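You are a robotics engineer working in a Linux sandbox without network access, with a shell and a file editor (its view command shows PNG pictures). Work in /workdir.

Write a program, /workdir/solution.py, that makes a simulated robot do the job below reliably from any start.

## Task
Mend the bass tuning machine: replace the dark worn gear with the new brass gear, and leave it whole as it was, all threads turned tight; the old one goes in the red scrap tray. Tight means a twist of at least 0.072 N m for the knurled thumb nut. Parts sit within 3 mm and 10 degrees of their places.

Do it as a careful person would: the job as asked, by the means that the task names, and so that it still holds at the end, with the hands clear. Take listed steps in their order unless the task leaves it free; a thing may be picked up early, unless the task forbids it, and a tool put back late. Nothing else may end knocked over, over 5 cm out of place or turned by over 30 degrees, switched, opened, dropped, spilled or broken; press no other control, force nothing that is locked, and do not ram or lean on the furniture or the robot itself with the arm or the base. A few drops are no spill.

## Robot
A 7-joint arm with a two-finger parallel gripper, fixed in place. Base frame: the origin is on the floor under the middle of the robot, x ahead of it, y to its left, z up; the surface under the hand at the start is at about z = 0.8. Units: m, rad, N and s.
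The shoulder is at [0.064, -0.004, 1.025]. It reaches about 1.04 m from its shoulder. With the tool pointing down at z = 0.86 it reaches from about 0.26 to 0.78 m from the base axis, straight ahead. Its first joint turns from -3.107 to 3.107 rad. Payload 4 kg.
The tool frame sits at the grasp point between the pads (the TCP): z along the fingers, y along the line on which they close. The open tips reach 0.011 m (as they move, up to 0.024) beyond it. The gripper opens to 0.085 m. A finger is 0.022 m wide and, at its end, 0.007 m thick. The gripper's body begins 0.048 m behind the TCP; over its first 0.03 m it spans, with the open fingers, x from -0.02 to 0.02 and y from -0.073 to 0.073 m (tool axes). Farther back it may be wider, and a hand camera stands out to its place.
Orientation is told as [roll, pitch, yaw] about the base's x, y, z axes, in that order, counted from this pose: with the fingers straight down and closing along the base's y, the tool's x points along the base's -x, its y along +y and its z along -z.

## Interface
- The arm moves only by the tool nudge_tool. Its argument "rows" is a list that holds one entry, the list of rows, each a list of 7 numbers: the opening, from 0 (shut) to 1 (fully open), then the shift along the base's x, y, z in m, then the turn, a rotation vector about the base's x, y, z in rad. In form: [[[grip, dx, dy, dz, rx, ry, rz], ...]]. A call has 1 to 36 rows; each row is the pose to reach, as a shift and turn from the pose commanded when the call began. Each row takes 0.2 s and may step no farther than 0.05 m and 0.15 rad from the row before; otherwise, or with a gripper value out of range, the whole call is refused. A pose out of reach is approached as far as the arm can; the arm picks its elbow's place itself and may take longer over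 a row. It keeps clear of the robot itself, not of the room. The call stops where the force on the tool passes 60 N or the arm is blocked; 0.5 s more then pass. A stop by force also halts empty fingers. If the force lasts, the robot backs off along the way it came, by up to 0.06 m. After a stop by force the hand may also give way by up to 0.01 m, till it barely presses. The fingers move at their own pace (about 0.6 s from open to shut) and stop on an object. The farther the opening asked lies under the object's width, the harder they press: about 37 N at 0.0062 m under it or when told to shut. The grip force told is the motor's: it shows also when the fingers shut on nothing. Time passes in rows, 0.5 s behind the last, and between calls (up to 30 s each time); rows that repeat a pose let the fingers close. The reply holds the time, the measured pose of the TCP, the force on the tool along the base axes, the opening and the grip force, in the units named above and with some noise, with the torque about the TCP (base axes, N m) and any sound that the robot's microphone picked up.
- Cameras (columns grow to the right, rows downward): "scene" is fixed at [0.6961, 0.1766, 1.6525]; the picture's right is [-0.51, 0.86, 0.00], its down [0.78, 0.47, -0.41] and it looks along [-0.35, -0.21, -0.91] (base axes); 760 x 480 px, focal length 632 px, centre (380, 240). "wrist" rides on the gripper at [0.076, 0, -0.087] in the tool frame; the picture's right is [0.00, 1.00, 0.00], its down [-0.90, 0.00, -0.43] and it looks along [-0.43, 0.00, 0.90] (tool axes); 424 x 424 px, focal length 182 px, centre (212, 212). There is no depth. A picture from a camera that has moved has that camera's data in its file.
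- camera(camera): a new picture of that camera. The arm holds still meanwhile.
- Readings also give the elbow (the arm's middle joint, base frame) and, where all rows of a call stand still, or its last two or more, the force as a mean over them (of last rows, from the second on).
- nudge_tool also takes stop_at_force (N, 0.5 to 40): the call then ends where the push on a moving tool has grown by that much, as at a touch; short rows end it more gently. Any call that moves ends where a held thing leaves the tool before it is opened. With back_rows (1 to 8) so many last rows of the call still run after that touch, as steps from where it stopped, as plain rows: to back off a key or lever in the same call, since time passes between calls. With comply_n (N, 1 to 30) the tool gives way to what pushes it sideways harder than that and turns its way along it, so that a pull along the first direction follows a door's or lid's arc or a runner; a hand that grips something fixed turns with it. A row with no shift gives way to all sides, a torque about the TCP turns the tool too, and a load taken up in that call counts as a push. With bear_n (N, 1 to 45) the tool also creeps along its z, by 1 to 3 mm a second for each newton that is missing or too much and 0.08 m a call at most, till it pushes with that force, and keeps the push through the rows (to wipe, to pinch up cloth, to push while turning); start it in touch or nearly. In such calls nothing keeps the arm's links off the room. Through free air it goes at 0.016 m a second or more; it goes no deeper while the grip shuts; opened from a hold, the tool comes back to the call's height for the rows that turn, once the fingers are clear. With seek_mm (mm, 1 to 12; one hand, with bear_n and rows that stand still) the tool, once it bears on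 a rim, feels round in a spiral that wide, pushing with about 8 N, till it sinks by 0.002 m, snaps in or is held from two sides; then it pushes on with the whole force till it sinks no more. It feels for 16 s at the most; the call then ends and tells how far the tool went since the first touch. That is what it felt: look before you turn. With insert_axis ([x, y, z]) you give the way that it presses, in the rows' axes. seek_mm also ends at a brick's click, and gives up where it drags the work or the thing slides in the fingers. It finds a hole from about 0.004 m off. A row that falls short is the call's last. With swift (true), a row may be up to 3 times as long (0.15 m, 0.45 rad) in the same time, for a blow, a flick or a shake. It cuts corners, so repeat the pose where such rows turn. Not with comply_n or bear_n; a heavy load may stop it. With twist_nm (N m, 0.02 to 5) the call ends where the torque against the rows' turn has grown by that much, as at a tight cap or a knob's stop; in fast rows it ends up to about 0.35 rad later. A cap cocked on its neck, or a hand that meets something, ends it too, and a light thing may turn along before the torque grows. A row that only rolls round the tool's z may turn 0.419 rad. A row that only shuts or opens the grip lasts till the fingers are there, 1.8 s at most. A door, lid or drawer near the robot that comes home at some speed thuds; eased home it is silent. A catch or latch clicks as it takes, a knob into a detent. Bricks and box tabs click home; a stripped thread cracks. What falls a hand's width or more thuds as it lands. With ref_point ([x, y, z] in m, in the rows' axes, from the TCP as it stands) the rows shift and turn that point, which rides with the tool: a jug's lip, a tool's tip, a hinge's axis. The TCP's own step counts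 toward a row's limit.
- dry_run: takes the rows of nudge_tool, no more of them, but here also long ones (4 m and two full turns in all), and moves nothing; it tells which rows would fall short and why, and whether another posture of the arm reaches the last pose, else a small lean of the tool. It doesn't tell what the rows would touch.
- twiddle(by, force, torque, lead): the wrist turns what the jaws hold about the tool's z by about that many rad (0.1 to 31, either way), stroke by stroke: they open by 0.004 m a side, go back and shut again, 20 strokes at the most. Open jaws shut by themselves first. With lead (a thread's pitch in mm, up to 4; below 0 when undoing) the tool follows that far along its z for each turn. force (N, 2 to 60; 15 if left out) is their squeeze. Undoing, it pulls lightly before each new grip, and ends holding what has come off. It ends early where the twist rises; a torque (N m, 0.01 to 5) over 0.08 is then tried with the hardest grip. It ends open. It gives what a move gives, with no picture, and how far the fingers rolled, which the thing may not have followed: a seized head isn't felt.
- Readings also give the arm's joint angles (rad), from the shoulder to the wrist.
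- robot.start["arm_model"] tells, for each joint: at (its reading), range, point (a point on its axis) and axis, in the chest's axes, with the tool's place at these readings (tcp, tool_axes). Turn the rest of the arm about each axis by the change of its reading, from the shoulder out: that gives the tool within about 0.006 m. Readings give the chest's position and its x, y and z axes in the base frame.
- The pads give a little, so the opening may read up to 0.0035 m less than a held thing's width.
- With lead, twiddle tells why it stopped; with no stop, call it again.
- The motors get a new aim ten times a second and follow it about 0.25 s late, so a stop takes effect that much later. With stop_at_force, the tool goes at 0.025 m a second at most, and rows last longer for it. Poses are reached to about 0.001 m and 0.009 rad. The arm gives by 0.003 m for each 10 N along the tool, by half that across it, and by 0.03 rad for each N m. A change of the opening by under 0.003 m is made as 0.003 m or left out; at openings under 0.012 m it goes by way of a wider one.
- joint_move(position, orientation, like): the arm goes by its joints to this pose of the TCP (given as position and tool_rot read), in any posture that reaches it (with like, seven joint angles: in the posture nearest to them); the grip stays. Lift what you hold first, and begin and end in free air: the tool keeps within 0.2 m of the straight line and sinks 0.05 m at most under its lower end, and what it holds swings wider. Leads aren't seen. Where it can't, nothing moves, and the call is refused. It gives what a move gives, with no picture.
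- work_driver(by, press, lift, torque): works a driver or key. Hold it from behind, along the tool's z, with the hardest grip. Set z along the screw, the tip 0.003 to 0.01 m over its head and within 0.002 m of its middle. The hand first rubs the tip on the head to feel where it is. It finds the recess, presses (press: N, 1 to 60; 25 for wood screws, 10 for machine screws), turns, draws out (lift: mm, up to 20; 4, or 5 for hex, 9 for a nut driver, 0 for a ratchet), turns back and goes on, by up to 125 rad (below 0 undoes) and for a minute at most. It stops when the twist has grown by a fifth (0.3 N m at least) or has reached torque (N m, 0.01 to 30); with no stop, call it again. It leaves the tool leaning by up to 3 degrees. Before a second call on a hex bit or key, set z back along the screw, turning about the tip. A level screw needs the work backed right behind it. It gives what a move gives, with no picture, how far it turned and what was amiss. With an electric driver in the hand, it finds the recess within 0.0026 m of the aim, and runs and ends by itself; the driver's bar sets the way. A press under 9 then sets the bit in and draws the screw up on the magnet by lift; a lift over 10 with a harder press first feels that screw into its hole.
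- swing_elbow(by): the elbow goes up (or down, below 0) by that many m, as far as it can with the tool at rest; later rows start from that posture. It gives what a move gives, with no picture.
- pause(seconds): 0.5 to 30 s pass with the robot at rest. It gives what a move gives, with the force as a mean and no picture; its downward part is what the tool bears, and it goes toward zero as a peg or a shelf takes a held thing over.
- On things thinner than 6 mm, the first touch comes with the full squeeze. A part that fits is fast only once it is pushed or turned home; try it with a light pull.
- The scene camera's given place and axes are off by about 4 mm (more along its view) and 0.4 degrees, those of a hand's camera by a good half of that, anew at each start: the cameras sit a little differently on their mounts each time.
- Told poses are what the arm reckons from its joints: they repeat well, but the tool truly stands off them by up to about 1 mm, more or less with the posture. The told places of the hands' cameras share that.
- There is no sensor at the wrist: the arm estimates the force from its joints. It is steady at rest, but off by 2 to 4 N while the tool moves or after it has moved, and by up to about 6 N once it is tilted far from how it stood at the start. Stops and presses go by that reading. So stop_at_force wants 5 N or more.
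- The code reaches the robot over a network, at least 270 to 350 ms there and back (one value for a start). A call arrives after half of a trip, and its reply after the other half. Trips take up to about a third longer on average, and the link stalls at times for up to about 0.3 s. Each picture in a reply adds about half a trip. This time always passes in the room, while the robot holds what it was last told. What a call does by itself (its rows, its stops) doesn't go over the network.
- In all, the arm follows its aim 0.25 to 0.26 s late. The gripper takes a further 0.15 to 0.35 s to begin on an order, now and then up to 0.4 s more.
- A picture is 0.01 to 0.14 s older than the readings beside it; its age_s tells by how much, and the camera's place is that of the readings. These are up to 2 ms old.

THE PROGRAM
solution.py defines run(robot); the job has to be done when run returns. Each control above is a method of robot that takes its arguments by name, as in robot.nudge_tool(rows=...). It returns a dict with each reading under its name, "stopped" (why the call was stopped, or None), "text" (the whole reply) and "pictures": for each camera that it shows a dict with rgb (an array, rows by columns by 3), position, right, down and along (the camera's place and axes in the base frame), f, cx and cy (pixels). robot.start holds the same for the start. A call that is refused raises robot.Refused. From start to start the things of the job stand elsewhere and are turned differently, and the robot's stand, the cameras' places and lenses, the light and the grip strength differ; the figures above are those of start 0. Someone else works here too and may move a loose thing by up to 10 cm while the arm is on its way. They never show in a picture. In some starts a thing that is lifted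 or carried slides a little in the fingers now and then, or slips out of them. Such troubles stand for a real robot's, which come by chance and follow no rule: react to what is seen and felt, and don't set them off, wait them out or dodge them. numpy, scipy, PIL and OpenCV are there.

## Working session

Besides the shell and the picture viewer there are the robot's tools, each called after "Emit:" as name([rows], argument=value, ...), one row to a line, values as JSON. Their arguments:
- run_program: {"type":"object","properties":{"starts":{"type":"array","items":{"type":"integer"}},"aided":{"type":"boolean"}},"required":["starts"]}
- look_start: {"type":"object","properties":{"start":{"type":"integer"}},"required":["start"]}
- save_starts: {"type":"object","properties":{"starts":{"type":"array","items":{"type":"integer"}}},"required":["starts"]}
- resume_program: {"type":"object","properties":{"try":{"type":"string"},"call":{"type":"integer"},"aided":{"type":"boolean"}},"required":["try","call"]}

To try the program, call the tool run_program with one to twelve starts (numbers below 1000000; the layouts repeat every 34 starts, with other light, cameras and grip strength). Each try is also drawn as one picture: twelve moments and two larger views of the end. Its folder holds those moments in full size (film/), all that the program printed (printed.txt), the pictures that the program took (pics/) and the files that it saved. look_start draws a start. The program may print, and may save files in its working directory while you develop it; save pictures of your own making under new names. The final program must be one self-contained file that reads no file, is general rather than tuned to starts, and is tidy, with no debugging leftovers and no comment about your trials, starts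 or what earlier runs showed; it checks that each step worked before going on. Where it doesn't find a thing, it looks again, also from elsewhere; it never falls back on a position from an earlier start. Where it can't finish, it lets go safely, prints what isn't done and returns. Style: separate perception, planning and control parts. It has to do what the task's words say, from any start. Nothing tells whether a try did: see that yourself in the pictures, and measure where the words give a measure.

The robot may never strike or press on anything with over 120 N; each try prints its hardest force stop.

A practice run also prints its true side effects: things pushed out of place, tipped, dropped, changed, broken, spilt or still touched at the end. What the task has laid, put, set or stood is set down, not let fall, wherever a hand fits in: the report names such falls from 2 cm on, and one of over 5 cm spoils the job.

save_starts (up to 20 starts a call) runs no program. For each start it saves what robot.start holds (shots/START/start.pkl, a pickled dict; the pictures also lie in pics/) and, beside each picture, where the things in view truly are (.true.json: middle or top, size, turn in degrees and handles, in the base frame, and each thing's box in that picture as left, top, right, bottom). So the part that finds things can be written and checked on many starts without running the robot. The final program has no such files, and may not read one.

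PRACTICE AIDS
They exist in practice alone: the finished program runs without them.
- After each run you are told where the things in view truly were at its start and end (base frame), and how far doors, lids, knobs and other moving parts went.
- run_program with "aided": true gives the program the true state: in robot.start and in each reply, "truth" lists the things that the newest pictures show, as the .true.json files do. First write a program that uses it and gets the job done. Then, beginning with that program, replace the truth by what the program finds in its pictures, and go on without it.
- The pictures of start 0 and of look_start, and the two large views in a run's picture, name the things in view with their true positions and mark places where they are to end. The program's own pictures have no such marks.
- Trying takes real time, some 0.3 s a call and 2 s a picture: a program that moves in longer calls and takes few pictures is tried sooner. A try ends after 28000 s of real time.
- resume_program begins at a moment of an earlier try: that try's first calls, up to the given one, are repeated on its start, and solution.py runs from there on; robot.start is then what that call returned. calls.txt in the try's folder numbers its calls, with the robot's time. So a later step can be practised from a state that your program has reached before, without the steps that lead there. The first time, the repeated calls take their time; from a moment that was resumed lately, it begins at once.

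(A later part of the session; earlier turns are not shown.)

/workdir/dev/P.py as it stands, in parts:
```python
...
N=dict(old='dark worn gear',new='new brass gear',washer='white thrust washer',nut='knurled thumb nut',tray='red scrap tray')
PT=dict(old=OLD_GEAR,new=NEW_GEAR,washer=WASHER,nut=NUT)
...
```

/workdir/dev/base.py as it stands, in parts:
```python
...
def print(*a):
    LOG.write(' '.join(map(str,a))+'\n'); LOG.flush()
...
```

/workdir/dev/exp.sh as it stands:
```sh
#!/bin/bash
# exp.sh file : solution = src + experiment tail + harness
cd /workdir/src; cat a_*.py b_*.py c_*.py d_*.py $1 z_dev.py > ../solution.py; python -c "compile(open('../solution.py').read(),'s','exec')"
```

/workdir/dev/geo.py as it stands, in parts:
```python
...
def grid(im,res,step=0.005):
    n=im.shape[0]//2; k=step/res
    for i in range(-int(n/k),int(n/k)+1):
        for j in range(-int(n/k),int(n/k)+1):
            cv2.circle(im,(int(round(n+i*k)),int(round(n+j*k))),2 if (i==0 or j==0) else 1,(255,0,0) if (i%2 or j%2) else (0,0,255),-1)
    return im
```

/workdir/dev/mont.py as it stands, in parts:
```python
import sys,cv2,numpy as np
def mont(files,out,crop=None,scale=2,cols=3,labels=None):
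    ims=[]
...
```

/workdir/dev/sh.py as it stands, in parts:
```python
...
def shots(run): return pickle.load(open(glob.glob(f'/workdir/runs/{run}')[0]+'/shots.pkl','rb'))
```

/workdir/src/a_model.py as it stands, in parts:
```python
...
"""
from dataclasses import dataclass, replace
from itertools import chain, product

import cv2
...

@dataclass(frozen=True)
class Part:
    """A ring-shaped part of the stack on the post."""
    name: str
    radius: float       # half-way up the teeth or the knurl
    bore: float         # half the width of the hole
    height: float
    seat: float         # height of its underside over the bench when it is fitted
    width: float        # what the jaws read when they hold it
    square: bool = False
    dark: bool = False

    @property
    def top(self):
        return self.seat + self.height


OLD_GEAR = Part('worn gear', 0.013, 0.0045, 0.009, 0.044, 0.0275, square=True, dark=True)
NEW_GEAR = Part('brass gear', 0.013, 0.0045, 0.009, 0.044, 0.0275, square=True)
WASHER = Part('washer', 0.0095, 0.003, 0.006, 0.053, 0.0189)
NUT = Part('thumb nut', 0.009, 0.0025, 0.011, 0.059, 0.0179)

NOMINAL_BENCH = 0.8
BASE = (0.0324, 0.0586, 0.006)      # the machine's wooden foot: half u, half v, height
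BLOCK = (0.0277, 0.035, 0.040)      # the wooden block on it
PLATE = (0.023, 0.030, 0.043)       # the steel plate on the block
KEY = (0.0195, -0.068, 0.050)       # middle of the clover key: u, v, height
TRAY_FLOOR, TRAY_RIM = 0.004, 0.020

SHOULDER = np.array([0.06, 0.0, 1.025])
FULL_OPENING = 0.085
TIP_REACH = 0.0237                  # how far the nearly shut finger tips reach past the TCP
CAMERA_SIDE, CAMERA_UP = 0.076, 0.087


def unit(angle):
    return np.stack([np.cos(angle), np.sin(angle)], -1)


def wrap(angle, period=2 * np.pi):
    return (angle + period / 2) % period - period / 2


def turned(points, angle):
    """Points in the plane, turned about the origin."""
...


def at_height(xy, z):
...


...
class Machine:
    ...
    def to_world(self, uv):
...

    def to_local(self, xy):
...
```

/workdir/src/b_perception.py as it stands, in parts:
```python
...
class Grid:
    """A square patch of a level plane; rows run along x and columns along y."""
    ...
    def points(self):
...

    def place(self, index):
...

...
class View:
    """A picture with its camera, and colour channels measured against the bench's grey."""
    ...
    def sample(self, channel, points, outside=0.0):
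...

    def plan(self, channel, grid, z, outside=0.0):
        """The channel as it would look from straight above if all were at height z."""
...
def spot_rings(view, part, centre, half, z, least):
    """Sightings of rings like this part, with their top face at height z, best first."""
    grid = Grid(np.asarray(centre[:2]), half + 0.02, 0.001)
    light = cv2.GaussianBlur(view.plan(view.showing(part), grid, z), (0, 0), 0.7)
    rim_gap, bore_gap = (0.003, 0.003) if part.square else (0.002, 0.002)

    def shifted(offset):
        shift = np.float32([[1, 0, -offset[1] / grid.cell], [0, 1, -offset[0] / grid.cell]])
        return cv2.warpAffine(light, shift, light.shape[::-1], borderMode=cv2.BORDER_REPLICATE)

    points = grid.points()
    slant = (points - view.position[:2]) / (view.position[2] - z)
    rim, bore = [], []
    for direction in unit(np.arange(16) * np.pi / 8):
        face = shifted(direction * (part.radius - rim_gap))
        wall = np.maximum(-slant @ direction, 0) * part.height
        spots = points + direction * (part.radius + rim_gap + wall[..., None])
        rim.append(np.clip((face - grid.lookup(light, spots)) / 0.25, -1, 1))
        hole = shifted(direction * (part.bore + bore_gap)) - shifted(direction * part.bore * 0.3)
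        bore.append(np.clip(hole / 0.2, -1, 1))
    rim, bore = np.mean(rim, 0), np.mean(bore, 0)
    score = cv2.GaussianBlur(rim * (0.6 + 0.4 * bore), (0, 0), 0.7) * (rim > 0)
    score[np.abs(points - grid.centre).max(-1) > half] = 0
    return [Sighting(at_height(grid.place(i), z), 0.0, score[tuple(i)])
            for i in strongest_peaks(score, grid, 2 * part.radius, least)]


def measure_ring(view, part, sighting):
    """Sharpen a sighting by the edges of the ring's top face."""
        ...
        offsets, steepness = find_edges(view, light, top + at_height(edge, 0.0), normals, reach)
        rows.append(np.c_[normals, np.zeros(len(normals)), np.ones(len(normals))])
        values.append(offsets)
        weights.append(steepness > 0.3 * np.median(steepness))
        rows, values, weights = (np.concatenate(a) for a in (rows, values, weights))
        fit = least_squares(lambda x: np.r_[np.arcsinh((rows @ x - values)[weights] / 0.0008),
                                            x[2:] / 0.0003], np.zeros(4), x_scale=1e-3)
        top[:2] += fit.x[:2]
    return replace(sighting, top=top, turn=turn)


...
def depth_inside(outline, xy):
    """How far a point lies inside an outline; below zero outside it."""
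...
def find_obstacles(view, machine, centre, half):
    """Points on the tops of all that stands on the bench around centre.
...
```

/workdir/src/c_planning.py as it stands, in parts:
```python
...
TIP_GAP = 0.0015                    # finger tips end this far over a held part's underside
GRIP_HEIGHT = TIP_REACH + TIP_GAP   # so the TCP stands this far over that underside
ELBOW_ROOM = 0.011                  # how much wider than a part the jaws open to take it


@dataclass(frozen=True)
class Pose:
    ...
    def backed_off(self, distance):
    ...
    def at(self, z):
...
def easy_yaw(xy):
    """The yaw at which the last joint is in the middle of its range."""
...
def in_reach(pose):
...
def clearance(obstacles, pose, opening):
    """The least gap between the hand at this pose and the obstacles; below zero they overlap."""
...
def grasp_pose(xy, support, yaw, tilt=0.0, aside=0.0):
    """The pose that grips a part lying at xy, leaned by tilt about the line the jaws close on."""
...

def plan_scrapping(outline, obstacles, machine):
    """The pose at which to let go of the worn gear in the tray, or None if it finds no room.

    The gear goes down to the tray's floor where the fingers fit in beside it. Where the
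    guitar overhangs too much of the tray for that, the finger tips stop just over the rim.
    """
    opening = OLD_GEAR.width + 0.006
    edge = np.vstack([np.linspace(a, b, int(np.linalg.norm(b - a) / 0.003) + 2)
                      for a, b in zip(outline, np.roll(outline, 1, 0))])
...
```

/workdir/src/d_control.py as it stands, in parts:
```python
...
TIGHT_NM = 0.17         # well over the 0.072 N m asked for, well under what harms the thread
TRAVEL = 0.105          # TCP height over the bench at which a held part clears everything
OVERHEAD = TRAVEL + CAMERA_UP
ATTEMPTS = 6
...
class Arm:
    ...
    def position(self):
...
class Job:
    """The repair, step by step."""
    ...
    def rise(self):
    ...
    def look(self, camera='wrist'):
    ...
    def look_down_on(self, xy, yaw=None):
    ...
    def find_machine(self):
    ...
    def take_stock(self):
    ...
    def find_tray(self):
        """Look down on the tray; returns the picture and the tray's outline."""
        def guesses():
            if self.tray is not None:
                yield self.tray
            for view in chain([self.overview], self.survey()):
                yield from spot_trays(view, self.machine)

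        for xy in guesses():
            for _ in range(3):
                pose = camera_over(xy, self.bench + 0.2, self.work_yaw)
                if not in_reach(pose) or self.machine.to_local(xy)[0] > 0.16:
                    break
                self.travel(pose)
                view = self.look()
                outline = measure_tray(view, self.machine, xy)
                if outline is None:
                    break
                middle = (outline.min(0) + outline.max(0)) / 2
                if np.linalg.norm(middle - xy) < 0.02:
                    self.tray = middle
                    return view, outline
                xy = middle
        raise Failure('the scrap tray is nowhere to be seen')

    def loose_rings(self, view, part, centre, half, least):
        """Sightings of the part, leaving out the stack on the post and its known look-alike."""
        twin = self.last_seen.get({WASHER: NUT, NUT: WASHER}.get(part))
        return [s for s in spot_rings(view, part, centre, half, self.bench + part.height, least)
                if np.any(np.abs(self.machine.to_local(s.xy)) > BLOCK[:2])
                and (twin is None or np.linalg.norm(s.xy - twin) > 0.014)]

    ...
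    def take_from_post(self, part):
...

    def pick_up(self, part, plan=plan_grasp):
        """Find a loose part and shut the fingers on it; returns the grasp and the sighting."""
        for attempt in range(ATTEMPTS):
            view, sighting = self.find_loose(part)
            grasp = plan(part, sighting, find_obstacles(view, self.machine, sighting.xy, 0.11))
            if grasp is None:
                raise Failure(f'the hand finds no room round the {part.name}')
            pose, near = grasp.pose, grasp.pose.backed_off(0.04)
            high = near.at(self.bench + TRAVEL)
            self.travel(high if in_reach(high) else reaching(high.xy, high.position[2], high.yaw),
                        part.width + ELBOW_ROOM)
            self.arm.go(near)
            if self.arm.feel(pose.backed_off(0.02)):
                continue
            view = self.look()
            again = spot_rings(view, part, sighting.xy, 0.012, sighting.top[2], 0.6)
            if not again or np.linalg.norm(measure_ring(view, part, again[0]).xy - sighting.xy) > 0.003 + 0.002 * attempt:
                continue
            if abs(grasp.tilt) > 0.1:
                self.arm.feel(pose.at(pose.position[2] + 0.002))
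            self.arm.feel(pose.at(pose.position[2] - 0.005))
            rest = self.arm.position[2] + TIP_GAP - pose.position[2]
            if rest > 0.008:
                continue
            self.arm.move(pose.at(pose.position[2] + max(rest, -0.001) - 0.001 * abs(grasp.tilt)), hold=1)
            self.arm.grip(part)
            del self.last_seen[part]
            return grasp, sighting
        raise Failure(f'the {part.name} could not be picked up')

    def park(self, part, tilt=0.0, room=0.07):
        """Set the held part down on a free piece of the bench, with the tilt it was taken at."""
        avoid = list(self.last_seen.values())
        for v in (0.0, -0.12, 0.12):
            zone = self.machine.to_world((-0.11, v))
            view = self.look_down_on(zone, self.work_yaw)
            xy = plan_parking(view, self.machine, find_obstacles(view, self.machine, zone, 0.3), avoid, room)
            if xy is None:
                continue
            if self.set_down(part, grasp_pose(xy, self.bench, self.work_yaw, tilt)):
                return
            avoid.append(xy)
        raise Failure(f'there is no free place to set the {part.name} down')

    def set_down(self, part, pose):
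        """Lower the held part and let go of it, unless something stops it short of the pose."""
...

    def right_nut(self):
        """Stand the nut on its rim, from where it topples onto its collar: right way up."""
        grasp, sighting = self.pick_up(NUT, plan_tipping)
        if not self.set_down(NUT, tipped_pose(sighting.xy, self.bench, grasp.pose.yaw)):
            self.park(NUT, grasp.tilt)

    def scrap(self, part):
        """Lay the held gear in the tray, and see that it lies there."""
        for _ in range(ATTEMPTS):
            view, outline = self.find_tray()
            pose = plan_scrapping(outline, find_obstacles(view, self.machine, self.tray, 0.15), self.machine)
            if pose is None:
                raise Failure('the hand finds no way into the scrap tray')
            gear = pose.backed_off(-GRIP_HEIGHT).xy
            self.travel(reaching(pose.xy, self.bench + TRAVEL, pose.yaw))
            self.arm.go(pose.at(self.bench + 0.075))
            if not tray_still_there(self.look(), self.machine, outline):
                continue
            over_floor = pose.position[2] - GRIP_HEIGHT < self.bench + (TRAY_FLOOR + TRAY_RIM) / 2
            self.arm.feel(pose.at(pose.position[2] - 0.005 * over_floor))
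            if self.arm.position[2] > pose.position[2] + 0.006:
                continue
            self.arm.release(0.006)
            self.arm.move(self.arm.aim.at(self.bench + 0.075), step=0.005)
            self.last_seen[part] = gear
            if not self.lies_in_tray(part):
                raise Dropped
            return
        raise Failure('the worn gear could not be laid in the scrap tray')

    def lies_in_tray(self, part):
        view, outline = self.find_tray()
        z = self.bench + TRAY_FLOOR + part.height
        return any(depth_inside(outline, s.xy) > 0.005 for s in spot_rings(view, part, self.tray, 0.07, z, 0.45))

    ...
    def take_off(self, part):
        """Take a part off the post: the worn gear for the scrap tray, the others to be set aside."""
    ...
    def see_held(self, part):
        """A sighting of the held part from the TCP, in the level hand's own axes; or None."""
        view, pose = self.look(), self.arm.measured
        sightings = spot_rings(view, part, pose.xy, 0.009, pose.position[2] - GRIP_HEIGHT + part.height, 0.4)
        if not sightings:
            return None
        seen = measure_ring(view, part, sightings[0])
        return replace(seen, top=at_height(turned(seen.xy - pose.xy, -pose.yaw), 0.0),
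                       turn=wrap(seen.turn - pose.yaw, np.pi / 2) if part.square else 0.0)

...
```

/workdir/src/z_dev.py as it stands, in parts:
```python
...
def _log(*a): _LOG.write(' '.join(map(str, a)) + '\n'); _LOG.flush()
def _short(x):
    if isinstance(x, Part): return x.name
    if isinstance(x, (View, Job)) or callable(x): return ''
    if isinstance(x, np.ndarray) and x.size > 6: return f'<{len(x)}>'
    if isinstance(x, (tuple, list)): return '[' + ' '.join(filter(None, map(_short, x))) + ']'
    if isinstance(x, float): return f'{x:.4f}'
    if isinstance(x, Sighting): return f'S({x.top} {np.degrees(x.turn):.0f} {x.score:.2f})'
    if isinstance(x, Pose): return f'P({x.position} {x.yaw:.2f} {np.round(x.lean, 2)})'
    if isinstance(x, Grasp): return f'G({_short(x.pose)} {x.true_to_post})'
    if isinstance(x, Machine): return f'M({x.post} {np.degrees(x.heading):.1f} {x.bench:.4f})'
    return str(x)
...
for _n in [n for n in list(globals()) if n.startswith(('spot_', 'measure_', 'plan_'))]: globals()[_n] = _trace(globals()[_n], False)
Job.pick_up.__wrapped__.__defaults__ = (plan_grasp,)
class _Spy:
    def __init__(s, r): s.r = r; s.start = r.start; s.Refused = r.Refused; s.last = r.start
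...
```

```bash
cd /workdir; cat dev/show.py dev/crop.py dev/P.py dev/sh.py dev/sm.py; python dev/show.py 022_start19 7,10,13,16 1
```

```text
import sys,pickle,glob,numpy as np
from mont import mont
S=pickle.load(open(glob.glob(f'/workdir/runs/{sys.argv[1]}')[0]+'/shots.pkl','rb'))
ids=[int(a) for a in sys.argv[2].split(',')] if ',' in sys.argv[2] else list(range(*map(int,sys.argv[2].split(':'))))
ids=[i for i in ids if i<len(S)]
import cv2
def im(s):
    a=s['pic']['rgb'][...,::-1].copy()
    return a[:300] if s['cam']=='wrist' else cv2.resize(a,(424,300),interpolation=cv2.INTER_AREA)
mont([im(S[i]) for i in ids],'/workdir/view/a.png',scale=float(sys.argv[3]) if len(sys.argv)>3 else 1,cols=min(4,len(ids)),labels=[f"{i} #{S[i]['n']} {S[i]['tag']}" for i in ids])
"""crop.py part run:shot ... : magnified crops round a part's true place"""
import sys,cv2
from P import *
from sh import shots
from mont import mont
ims=[];lab=[]
for a in sys.argv[1:]:
    if ':' not in a: part=a; continue
    r,ids=a.split(':'); S=shots(r)
    for i in ids.split(','):
        if N[part] not in S[int(i)]["truth"]: continue
        s=S[int(i)]; v=View(s['pic']); t=s['truth'][N[part]]; uv=v.project(np.array(t['centre']))
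        d=np.linalg.norm(np.array(t['centre'])-v.position); h=max(8,int(0.022/d*v.focal))
        c=cv2.getRectSubPix(s['pic']['rgb'][...,::-1].copy(),(2*h,2*h),tuple(map(float,uv)))
        ims.append(cv2.resize(c,(256,256),interpolation=cv2.INTER_CUBIC)); lab.append(f"{r[9:]}:{i} {part} t{t['tilt']}")
mont(ims,'/workdir/view/a.png',scale=1,cols=min(6,len(ims)),labels=lab)
import sys
exec(''.join(open('/workdir/src/'+f).read() for f in('a_model.py','b_perception.py','c_planning.py','d_control.py')))
np.set_printoptions(precision=3,suppress=True,linewidth=200)
N=dict(old='dark worn gear',new='new brass gear',washer='white thrust washer',nut='knurled thumb nut',tray='red scrap tray')
PT=dict(old=OLD_GEAR,new=NEW_GEAR,washer=WASHER,nut=NUT)
def draw(view,rgb,pts,col=None):
    im=rgb[...,::-1].copy() if rgb is not None else None
    for p,uv in zip(pts,view.project(pts)):
        h=p[2]-0.8; c=col or ((255,0,0) if h<0.019 else (0,255,0) if h<0.03 else (0,255,255) if h<0.04 else (255,0,255))
        if 0<=uv[0]<im.shape[1] and 0<=uv[1]<im.shape[0]: im[int(uv[1]),int(uv[0])]=c
    return im
import pickle,glob
def shots(run): return pickle.load(open(glob.glob(f'/workdir/runs/{run}')[0]+'/shots.pkl','rb'))
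"""one-line summaries of runs"""
import sys,glob,re,os,pickle,numpy as np
for r in sorted(sum([glob.glob(f'/workdir/runs/{p}*') for p in sys.argv[1:]],[]),key=lambda r:(r[14:17],int(r.split('start')[1]))):
    if not os.path.exists(r+'/log.txt'): continue
    L=open(r+'/log.txt').read().split('\n'); ev=[]; step=''; n=''
    for l in L:
        m=re.match(r'\s+#(\d+)',l)
        if m: n=m.group(1)
        if l.startswith('> '): step=l[2:].replace('take_off','off').replace('thumb ','').replace(' gear','').replace(' []','')
        if 'left the tool' in l: ev.append(f'SLIP#{n}{step}')
        elif l.startswith('!!') and 'Dropped' not in l: ev.append(l[:90])
        elif l.startswith('>') and 'after_drop' in l: ev.append(f'drop#{n}')
        if 'seek_mm' in l and 'nut' not in step: ev.append(f'seek#{n}{step[4:]}')
        if '= see_held' in l:
            x=[float(a) for a in re.findall(r'-?\d+\.\d*(?:e-?\d+)?',l)]; ev.append('h(%.1f,%.1f)'%(x[0]*1e3,x[1]*1e3))
        if '= slide_on False' in l: ev.append(f'NOSLIDE#{n}')
        if 'lies_in_tray False' in l: ev.append(f'NOTRAY#{n}')
        if 'Traceback' in l: ev.append('TRACEBACK')
        if re.search(r'thud|crack|click',l): ev.append(f'sound#{n}')
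    t='\n'.join(L)
    fs=[round(float(x)*1e3,1) for x in re.findall(r'= feel_stack (\S+)',t)]
    S=pickle.load(open(r+'/shots.pkl','rb')); v='?'
    if S and S[-1]['tag']=='END':
        T={}
        for x in S: T.update(x['truth'])
        T0={}
        for x in S[::-1]: T0.update(x['truth'])
        g=lambda n,T=T:T[[k for k in T if n in k][0]]
        p=np.array(g('thumb nut',T0)['centre']); v='END'
        for n,z in(('new brass',.8485),('washer',.856),('thumb nut',.8645)):
            try: t=g(n)
            except IndexError: v+=' no-'+n; continue
            d=np.array(t['centre'])-[p[0],p[1],z]
            if np.abs(d).max()>.0016 or t['tilt']>3: v+=f' BAD-{n}{np.round(d*1e3)}/{t["tilt"]}'
        v+=' gear%+d'%((g('new brass')['yaw']-g('worn gear',T0)['yaw']+45)%90-45)
        o=np.array(g('worn gear')['centre']); tr=g('scrap tray'); v+=' old%d/%d'%(1e3*np.linalg.norm(o[:2]-tr['centre'][:2]),1e3*o[2])
    print(r[14:],v,'picks',''.join(L).count('= plan_grasp'),'trays',''.join(L).count('= plan_scrap'),'feel',*[f for f in fs if min(abs(f-x) for x in(44,53,59,70))>0.7],'|',*ev)
```

View /workdir/view/a.png

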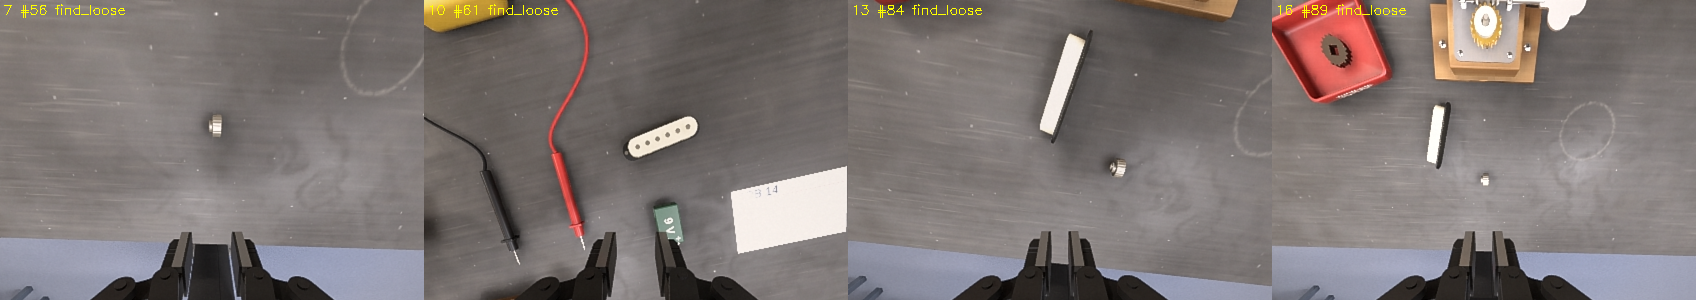

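```bash
cd /workdir/dev; python crop.py nut 022_start19:5,7,8,13,16,24
```

```text
(no output)
```

View /workdir/view/a.png

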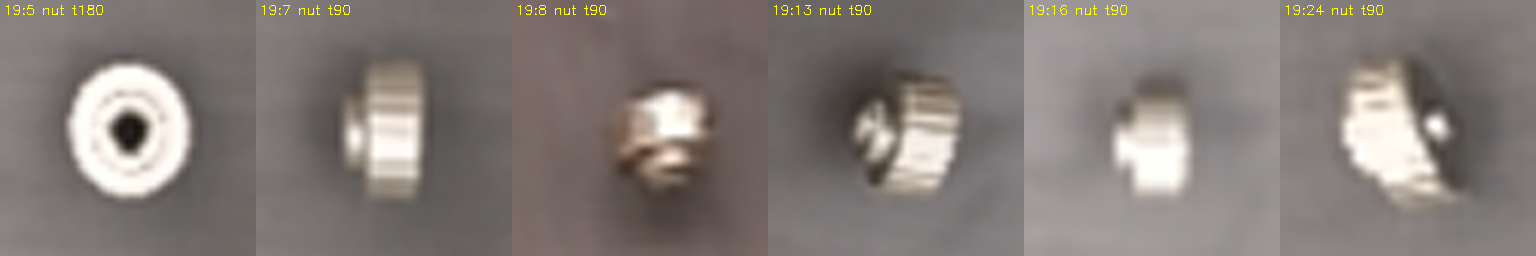

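```bash
cd /workdir/dev; cat > t9.py <<'EOF'
"""true vs false ring scores in overhead wrist pictures"""
from P import *
import pickle,glob,collections
from multiprocessing import Pool
def work(r):
    out=[]
    try: S=pickle.load(open(r+'/shots.pkl','rb'))
    except Exception: return out
    T={}
    for i,s in enumerate(S):
        if 'truth' not in s or 'tag' not in s: return out
        T.update(s['truth'])
        if s['cam']!='wrist' or not s['truth'] or len(T)<5 or s['tag'] not in('find_loose','find_tray','confirm_machine'): continue
        v=View(s['pic'],on_wrist=True)
        if not 0.97<v.position[2]<1.01: continue
        for k,p in PT.items():
            for g in spot_rings(v,p,v.position[:2],0.12,0.8+p.height,0.6):
                d={kk:np.linalg.norm(np.array(T[N[kk]]['centre'][:2])-g.xy) for kk in PT}
                kk=min(d,key=d.get); z=T[N[kk]]['centre'][2]
                lab=kk if d[kk]<0.006 and z<0.815 else 'post' if d[kk]<0.06 and z>0.83 else 'none'
                out.append((k,lab,round(float(g.score),2),round(float(np.linalg.norm(g.xy-v.position[:2])),3),r[14:],i))
    return out
if __name__=='__main__':
    R=[r for p in('012','013','014','018','022') for r in glob.glob(f'/workdir/runs/{p}*')]
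    with Pool(4) as P: O=sum(P.map(work,R),[])
    for k in PT:
        for lab in list(PT)+['none']:
            for near in (True,False):
                x=sorted(o[2:] for o in O if o[0]==k and o[1]==lab and (o[3]<0.025)==near)
                if x: print(k,'->',lab,'near' if near else 'far',len(x),'min',x[0],'p10',x[len(x)//10][0],'med',x[len(x)//2][0],'max',x[-1])
EOF
nproc; time python t9.py
```

```text
2multiprocessing.pool.RemoteTraceback: 
"""
Traceback (most recent call last):
  File "/workdir/dev/t9.py", line 18, in work
    d={kk:np.linalg.norm(np.array(T[N[kk]]['centre'][:2])-g.xy) for kk in PT}
                                  ~^^^^^^^
KeyError: 'white thrust washer'
"""

The above exception was the direct cause of the following exception:

Traceback (most recent call last):
  File "/workdir/dev/t9.py", line 25, in <module>
    with Pool(4) as P: O=sum(P.map(work,R),[])
                             ~~~~~^^^^^^^^
KeyError: 'white thrust washer'

real	0m21.831s
user	0m37.760s
sys	0m2.672s
```

```bash
cd /workdir/dev; sed -i "s/for kk in PT}/for kk in PT if N[kk] in T}/; s/Pool(4)/Pool(2)/" t9.py; time python t9.py
```

```text
old -> old near 22 min (0.99, 0.011, '014_start8', 17) p10 1.0 med 1.0 max (1.0, 0.021, '018_start18', 12)
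old -> old far 6 min (0.81, 0.128, '013_start1', 19) p10 0.81 med 1.0 max (1.0, 0.118, '013_start1', 16)
old -> none far 5 min (0.64, 0.119, '014_start9', 10) p10 0.64 med 0.65 max (0.66, 0.119, '018_start9', 10)
new -> old near 1 min (0.61, 0.023, '018_start18', 12) p10 0.61 med 0.61 max (0.61, 0.023, '018_start18', 12)
new -> old far 1 min (0.61, 0.033, '014_start2', 13) p10 0.61 med 0.61 max (0.61, 0.033, '014_start2', 13)
new -> new near 60 min (1.0, 0.001, '013_start10', 18) p10 1.0 med 1.0 max (1.0, 0.016, '014_start11', 7)
new -> new far 47 min (0.7, 0.123, '018_start9', 3) p10 0.82 med 1.0 max (1.0, 0.15, '018_start20', 2)
new -> washer near 6 min (0.64, 0.001, '014_start10', 21) p10 0.64 med 0.75 max (0.77, 0.001, '013_start0', 18)
new -> washer far 13 min (0.61, 0.065, '018_start17', 19) p10 0.63 med 0.67 max (0.86, 0.153, '018_start16', 12)
new -> none far 10 min (0.6, 0.06, '013_start10', 13) p10 0.6 med 0.62 max (0.66, 0.05, '014_start6', 13)
washer -> washer near 27 min (1.0, 0.0, '014_start5', 17) p10 1.0 med 1.0 max (1.0, 0.004, '018_start9', 17)
washer -> washer far 28 min (0.99, 0.133, '018_start31', 21) p10 1.0 med 1.0 max (1.0, 0.155, '018_start16', 12)
washer -> nut near 28 min (0.99, 0.002, '014_start5', 20) p10 1.0 med 1.0 max (1.0, 0.016, '014_start10', 8)
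washer -> nut far 43 min (0.8, 0.08, '013_start1', 16) p10 0.99 med 1.0 max (1.0, 0.134, '018_start31', 12)
washer -> none near 1 min (0.78, 0.012, '014_start9', 24) p10 0.78 med 0.78 max (0.78, 0.012, '014_start9', 24)
washer -> none far 19 min (0.6, 0.048, '014_start6', 13) p10 0.6 med 0.64 max (1.0, 0.126, '012_start1', 16)
nut -> new far 5 min (0.61, 0.126, '018_start12', 2) p10 0.61 med 0.66 max (0.69, 0.15, '018_start20', 2)
nut -> washer near 27 min (0.99, 0.004, '014_start9', 16) p10 1.0 med 1.0 max (1.0, 0.004, '018_start31', 25)
nut -> washer far 17 min (0.99, 0.083, '013_start0', 15) p10 0.99 med 1.0 max (1.0, 0.152, '018_start16', 12)
nut -> nut near 28 min (1.0, 0.001, '014_start10', 24) p10 1.0 med 1.0 max (1.0, 0.016, '014_start10', 8)
nut -> nut far 47 min (0.84, 0.077, '013_start1', 16) p10 1.0 med 1.0 max (1.0, 0.13, '018_start31', 12)
nut -> none near 1 min (0.78, 0.012, '014_start9', 24) p10 0.78 med 0.78 max (0.78, 0.012, '014_start9', 24)
nut -> none far 38 min (0.6, 0.035, '014_start2', 13) p10 0.61 med 0.64 max (1.0, 0.148, '018_start12', 13)
real	0m40.895s
user	1m9.277s
sys	0m3.763s
```

```bash
cd /workdir/dev; cat slips.py; python slips.py 00 01 02
```

```text
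import glob,re,sys,numpy as np
np.set_printoptions(precision=3,suppress=True)
for r in sorted(sum([glob.glob(f'/workdir/runs/{p}*') for p in sys.argv[1:]],[])):
    try: L=open(r+'/log.txt').read().split('\n')
    except: continue
    P=lambda l:np.array(eval(re.search(r' t \S+ (\[.*?\])',l).group(1))); Tm=lambda l:float(re.search(r' t (\S+)',l).group(1))
    m=[l for l in L if 'measure_machine' in l]
    if not m: continue
    x=[float(a) for a in re.findall(r'-?\d+\.\d*',m[-1])[:3]]; post=np.array(x[:2]); h=np.radians(x[2]); R=np.array([[np.cos(h),np.sin(h)],[-np.sin(h),np.cos(h)]])
    loc=lambda p:np.r_[R@(p[:2]-post),p[2]-.8]
    for i,l in enumerate(L):
        if l.startswith('> '): step=l[2:]
        if 'left the tool' in l:
            mv=[k for k in L[:i] if re.match(r'\s+#\d+ (nudge|twid)',k)]
            g=[k for k in mv if float(re.search(r' w \S+ (\S+)',k).group(1))<5][-1]
            key={'nut':'nut','washer':'washer','worn':'old','brass':'new'}; k=[v for a,v in key.items() if a in step][0]
            nxt=[re.search(k+r'(\[.*?\])/(\S+)',q) for q in L[i:] if 'SHOT' in q]; nxt=[q for q in nxt if q][0]
            print(r[14:],step[:22],'from',loc(P(g)),'at',loc(P(l)),'dt %.1f'%(Tm(l)-Tm(g)),'lands',loc(np.array(eval(nxt.group(1)))),nxt.group(2))
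012_start0 take_off [washer] from [ 0.    -0.     0.078] at [-0.186  0.001  0.163] dt 6.4 lands [-0.145 -0.     0.003] -4/0
013_start0 take_off [thumb nut] from [0.    0.    0.089] at [-0.127 -0.002  0.106] dt 57.4 lands [-0.114 -0.001  0.005] 124/0
014_start10 take_off [thumb nut] from [0.    0.    0.089] at [-0.089 -0.004  0.106] dt 71.5 lands [-0.073 -0.005  0.005] -39/0
014_start14 fit [brass gear] from [-0.114 -0.004  0.023] at [-0.114 -0.005  0.105] dt 6.0 lands [-0.119 -0.     0.005] 170/0
018_start12 take_off [thumb nut] from [ 0.    -0.     0.089] at [-0.186  0.001  0.106] dt 76.1 lands [-0.189 -0.001  0.005] -133/0
018_start18 take_off [worn gear] from [-0.    0.    0.07] at [-0.     0.     0.106] dt 4.9 lands [-0.004  0.129  0.093] -99/0
018_start19 take_off [thumb nut] from [0.    0.    0.089] at [-0.114 -0.     0.106] dt 72.8 lands [-0.167  0.04   0.005] -96/180
018_start31 take_off [worn gear] from [0.    0.    0.068] at [-0.013  0.133  0.112] dt 6.5 lands [-0.002  0.077  0.004] 106/180
```

```bash
cd /workdir/src; cp -r ../src ../dev/src_bak1; python - <<'EOF'
import re
p=open('c_planning.py').read()
a=p.index('@dataclass(frozen=True)\nclass Grasp:'); b=p.index('def plan_scrapping')
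new='''@dataclass(frozen=True)
class Grasp:
    pose: Pose
    tilt: float
    end_tilt: float         # the tilt at which to set the part down again
    true_to_post: bool      # the part can go from this grip straight onto the post


def ways_to_grip(part, sighting):
    """Yields cost, yaw, tilt, shift along the pads and end tilt of each grip worth weighing.

    A part that doesn't lie right is taken leaning to one side and set down leaning to the
    other: that quarter turn stands an overturned one on its rim and lays a standing one flat.
    """
    easy = easy_yaw(sighting.xy)
    if sighting.lie is Lie.OVERTURNED:
        for turn in np.arange(-8, 9) * np.pi / 12:
            yield 1 - abs(np.sin(turn)), easy + turn, np.radians(50), -0.0034, -np.pi / 4
    elif sighting.lie is Lie.ON_RIM:
        for side, tilt in product((1, -1), np.linspace(0, np.pi / 4, 7)):
            yaw = easy + wrap(sighting.turn + np.pi * (side > 0) - easy)
            yield 2 * (np.pi / 4 - tilt) + 0.2 * (side < 0), yaw, side * tilt, 0.0, -side * np.pi / 4
    else:
        first = easy + wrap(sighting.turn - easy, np.pi / 2) if part.square else easy
        for step, tilt, aside in product(range(-9, 10), np.arange(-9, 10) * 0.05, (0.0, -0.005, 0.005)):
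            askew = tilt != 0 or aside != 0 or (part.square and step % 6 != 0)
            if part.height - TIP_GAP - 0.011 * np.sin(abs(tilt)) > 0.0027:
                yield askew + 2 * abs(tilt) + 60 * abs(aside), first + step * np.pi / 12, tilt, aside, tilt


def plan_grasp(part, sighting, obstacles):
    """The best way to take a loose part, or None if the hand fits nowhere."""
    distance = np.linalg.norm(obstacles[:, :2] - sighting.xy, axis=1)
    own = (distance < part.radius + 0.006) & (obstacles[:, 2] < sighting.support + 0.021)
    obstacles = obstacles[~own & (obstacles[:, 2] > sighting.support + 0.001)]
    best, best_cost = None, np.inf
    for oddness, yaw, tilt, aside, end_tilt in ways_to_grip(part, sighting):
        twist = abs(yaw - easy_yaw(sighting.xy))
        cost = oddness + 0.1 * twist
        if cost >= best_cost or twist > 2.0:
            continue
        pose = grasp_pose(sighting.xy, sighting.support, yaw, tilt, aside)
        if in_reach(pose.backed_off(0.04)):
            gap = clearance(obstacles, pose, part.width + ELBOW_ROOM)
            cost += 100 * max(0.0, 0.008 - gap) + 1000 * max(0.0, 0.002 - gap)
            if gap > -0.002 and cost < best_cost:
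                direct = sighting.lie is Lie.FLAT and oddness == 0
                best, best_cost = Grasp(pose, tilt, end_tilt, direct), cost
    return best


def plan_parking(view, machine, obstacles, avoid, tilt, wanted_room):
    """The pose at which to set a part down on the near side of the machine, or None."""
    places = machine.to_world(Grid(np.array([-0.13, 0.0]), 0.22, 0.01).points().reshape(-1, 2))
    local = machine.to_local(places)
    reach = np.linalg.norm(places - SHOULDER[:2], axis=1)
    places = places[(local[:, 0] < -0.08) & (local[:, 0] > -0.2) & (reach > 0.33) & (reach < 0.68)]
    rims = at_height(places[:, None] + 0.035 * unit(np.arange(8) * np.pi / 4), machine.bench)
    places = places[(view.sample(view.unhidden, rims) > 0.5).all(1)]
    things = np.vstack([obstacles, at_height(np.reshape(avoid, (-1, 2)), machine.bench + 0.02)])
    room = cKDTree(things[:, :2]).query(places)[0]
    cost = np.linalg.norm(places - machine.post, axis=1) + 6 * np.maximum(0, wanted_room - room)
    for xy in places[[i for i in np.argsort(cost) if room[i] > 0.04]]:
        sideways = [easy_yaw(xy) + np.pi / 2, easy_yaw(xy) - np.pi / 2]
        for yaw in [machine.heading + np.pi] if abs(tilt) < 0.1 else sideways:
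            pose = grasp_pose(xy, machine.bench, yaw, tilt)
            if in_reach(pose.at(machine.bench + TRAVEL)) and clearance(things, pose, 0.04) > 0.005:
                return pose
    return None


'''
p=p[:a]+new+p[b:]
p=p.replace("ELBOW_ROOM = 0.011                  # how much wider than a part the jaws open to take it\n","ELBOW_ROOM = 0.011                  # how much wider than a part the jaws open to take it\nTRAVEL = 0.105                      # TCP height over the bench at which a held part clears everything\n")
open('c_planning.py','w').write(p)

d=open('d_control.py').read()
d=d.replace("TRAVEL = 0.105          # TCP height over the bench at which a held part clears everything\n","")
open('d_control.py','w').write(d)

m=open('a_model.py').read()
m=m.replace("from dataclasses import dataclass, replace\n","from dataclasses import dataclass, replace\nfrom enum import Enum\n")
open('a_model.py','w').write(m)
EOF
grep -n "Sighting(\|\.top\b" b_perception.py d_control.py
```

```text
b_perception.py:207:        return self.top[:2]
b_perception.py:233:    return [Sighting(at_height(grid.place(i), z), 0.0, score[tuple(i)])
b_perception.py:239:    top, turn = sighting.top.copy(), sighting.turn
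b_perception.py:328:            (-0.010, 0.010, -0.010, 0.010, NUT.top)]
d_control.py:253:        bench = machine.bench + self.feel_stack(NUT.top - 0.015) - NUT.top
d_control.py:376:            again = spot_rings(view, part, sighting.xy, 0.012, sighting.top[2], 0.6)
d_control.py:503:        return abs(self.feel_stack() - part.top) < 0.0012
```

```bash
cd /workdir/src; python - <<'EOF'
p=open('b_perception.py').read()
a=p.index('@dataclass(frozen=True)\nclass Sighting:'); b=p.index('    grid = Grid(np.asarray(centre[:2]), half + 0.02, 0.001)')
p=p[:a]+'''Lie = Enum('Lie', 'FLAT ON_RIM OVERTURNED')


@dataclass(frozen=True)
class Sighting:
    """A part as it was seen."""
    xy: np.ndarray
    support: float          # the height of what it rests on
    score: float
    turn: float = 0.0       # of a square bore; on its rim, the way that its underside faces
    lie: Lie = Lie.FLAT


def spot_rings(view, part, centre, half, support, least):
    """Sightings of rings like this part that lie flat at the height support, best first."""
    z = support + part.height
'''+p[b:]
p=p.replace("Sighting(at_height(grid.place(i), z), 0.0, score[tuple(i)])","Sighting(grid.place(i), support, score[tuple(i)])")
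p=p.replace("top, turn = sighting.top.copy(), sighting.turn","top, turn = at_height(sighting.xy, sighting.support + part.height), sighting.turn")
p=p.replace("return replace(sighting, top=top, turn=turn)","return replace(sighting, xy=top[:2], turn=turn)")
open('b_perception.py','w').write(p)

d=open('d_control.py').read()
def rep(a,b):
    global d
    assert d.count(a)==1,a
    d=d.replace(a,b)
rep("spot_rings(view, part, centre, half, self.bench + part.height, least)","spot_rings(view, part, centre, half, self.bench, least)")
rep("spot_rings(view, part, sighting.xy, 0.012, sighting.top[2], 0.6)","spot_rings(view, part, sighting.xy, 0.012, sighting.support, 0.6)")
rep("""        z = self.bench + TRAY_FLOOR + part.height
        return any(depth_inside(outline, s.xy) > 0.005 for s in spot_rings(view, part, self.tray, 0.07, z, 0.45))""","""        sightings = spot_rings(view, part, self.tray, 0.07, self.bench + TRAY_FLOOR, 0.45)
        return any(depth_inside(outline, s.xy) > 0.005 for s in sightings)""")
rep("pose.position[2] - GRIP_HEIGHT + part.height, 0.4)","pose.position[2] - GRIP_HEIGHT, 0.4)")
rep("top=at_height(turned(seen.xy - pose.xy, -pose.yaw), 0.0),","xy=turned(seen.xy - pose.xy, -pose.yaw),")
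rep("""            xy = plan_parking(view, self.machine, find_obstacles(view, self.machine, zone, 0.3), avoid, room)
            if xy is None:
                continue
            if self.set_down(part, grasp_pose(xy, self.bench, self.work_yaw, tilt)):
                return
            avoid.append(xy)
""","""            obstacles = find_obstacles(view, self.machine, zone, 0.3)
            pose = plan_parking(view, self.machine, obstacles, avoid, tilt, room)
            if pose is None:
                continue
            if self.set_down(part, pose):
                return
            avoid.append(pose.backed_off(-TIP_REACH).xy)
""")
rep("def pick_up(self, part, plan=plan_grasp):","def pick_up(self, part):")
rep("grasp = plan(part, sighting,","grasp = plan_grasp(part, sighting,")
rep("""            view = self.look()
            again = spot_rings(view, part, sighting.xy, 0.012, sighting.support, 0.6)
            if not again or np.linalg.norm(measure_ring(view, part, again[0]).xy - sighting.xy) > 0.003 + 0.002 * attempt:
                continue
""","""            if sighting.lie is not Lie.ON_RIM and not self.still_there(part, sighting, 0.003 + 0.002 * attempt):
                continue
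""")
rep("""    def park(self, part""","""    def still_there(self, part, sighting, tolerance):
        view = self.look()
        again = spot_rings(view, part, sighting.xy, 0.012, sighting.support, 0.6)[:1]
        return any(np.linalg.norm(measure_ring(view, part, s).xy - sighting.xy) < tolerance for s in again)

    def park(self, part""")
a=d.index("    def right_nut(self):"); b=d.index("    def scrap(self, part):")
d=d[:a]+d[b:]
open('d_control.py','w').write(d)

z=open('z_dev.py').read()
z=z.replace("f'S({x.top} {np.degrees(x.turn):.0f} {x.score:.2f})'","f'S({x.xy} {x.support:.4f} {np.degrees(x.turn):.0f} {x.score:.2f} {x.lie.name[:2]})'")
z=z.replace("Job.pick_up.__wrapped__.__defaults__ = (plan_grasp,)\n","")
open('z_dev.py','w').write(z)
EOF
cat > ../dev/e2.py <<'EOF'

def run(robot):
    """stand parts on their rims and photograph them"""
    job = Job(robot); arm = job.arm
    job.find_machine(); job.take_stock()
    job.take_off(NUT); job.take_off(WASHER)
    job.take_from_post(OLD_GEAR); job.park(OLD_GEAR)
    real = job.find_loose
    global ways_to_grip
    ways = ways_to_grip
    def pictures(xy):
        for k, (dx, turn) in enumerate((((0, 0), 0), ((0.012, -0.008), 1.0), ((-0.04, 0.06), -0.5))):
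            job.look_down_on(xy + dx, easy_yaw(xy) + turn)
        job.look('scene')
    for part in (NUT, WASHER, NEW_GEAR, OLD_GEAR):
        try:
            def over(p):
                v, s = real(p); return v, replace(s, lie=Lie.OVERTURNED)
            job.find_loose = over
            ways_to_grip = lambda p, s: ((c, y, t, -0.0058 if p is WASHER else a, e) for c, y, t, a, e in ways(p, s))
            g, s = job.pick_up(part)
            job.park(part, g.end_tilt)
            _log('RIM', part.name, job.last_seen[part], arm.aim.yaw)
            _STACK.append('RIM'); pictures(job.last_seen[part]); _STACK.pop()
        except (Dropped, Failure) as e:
            _log('LOST', repr(e)); arm.held = None; job.rise()
EOF
../dev/exp.sh ../dev/e2.py
```

```text
(no output)
```

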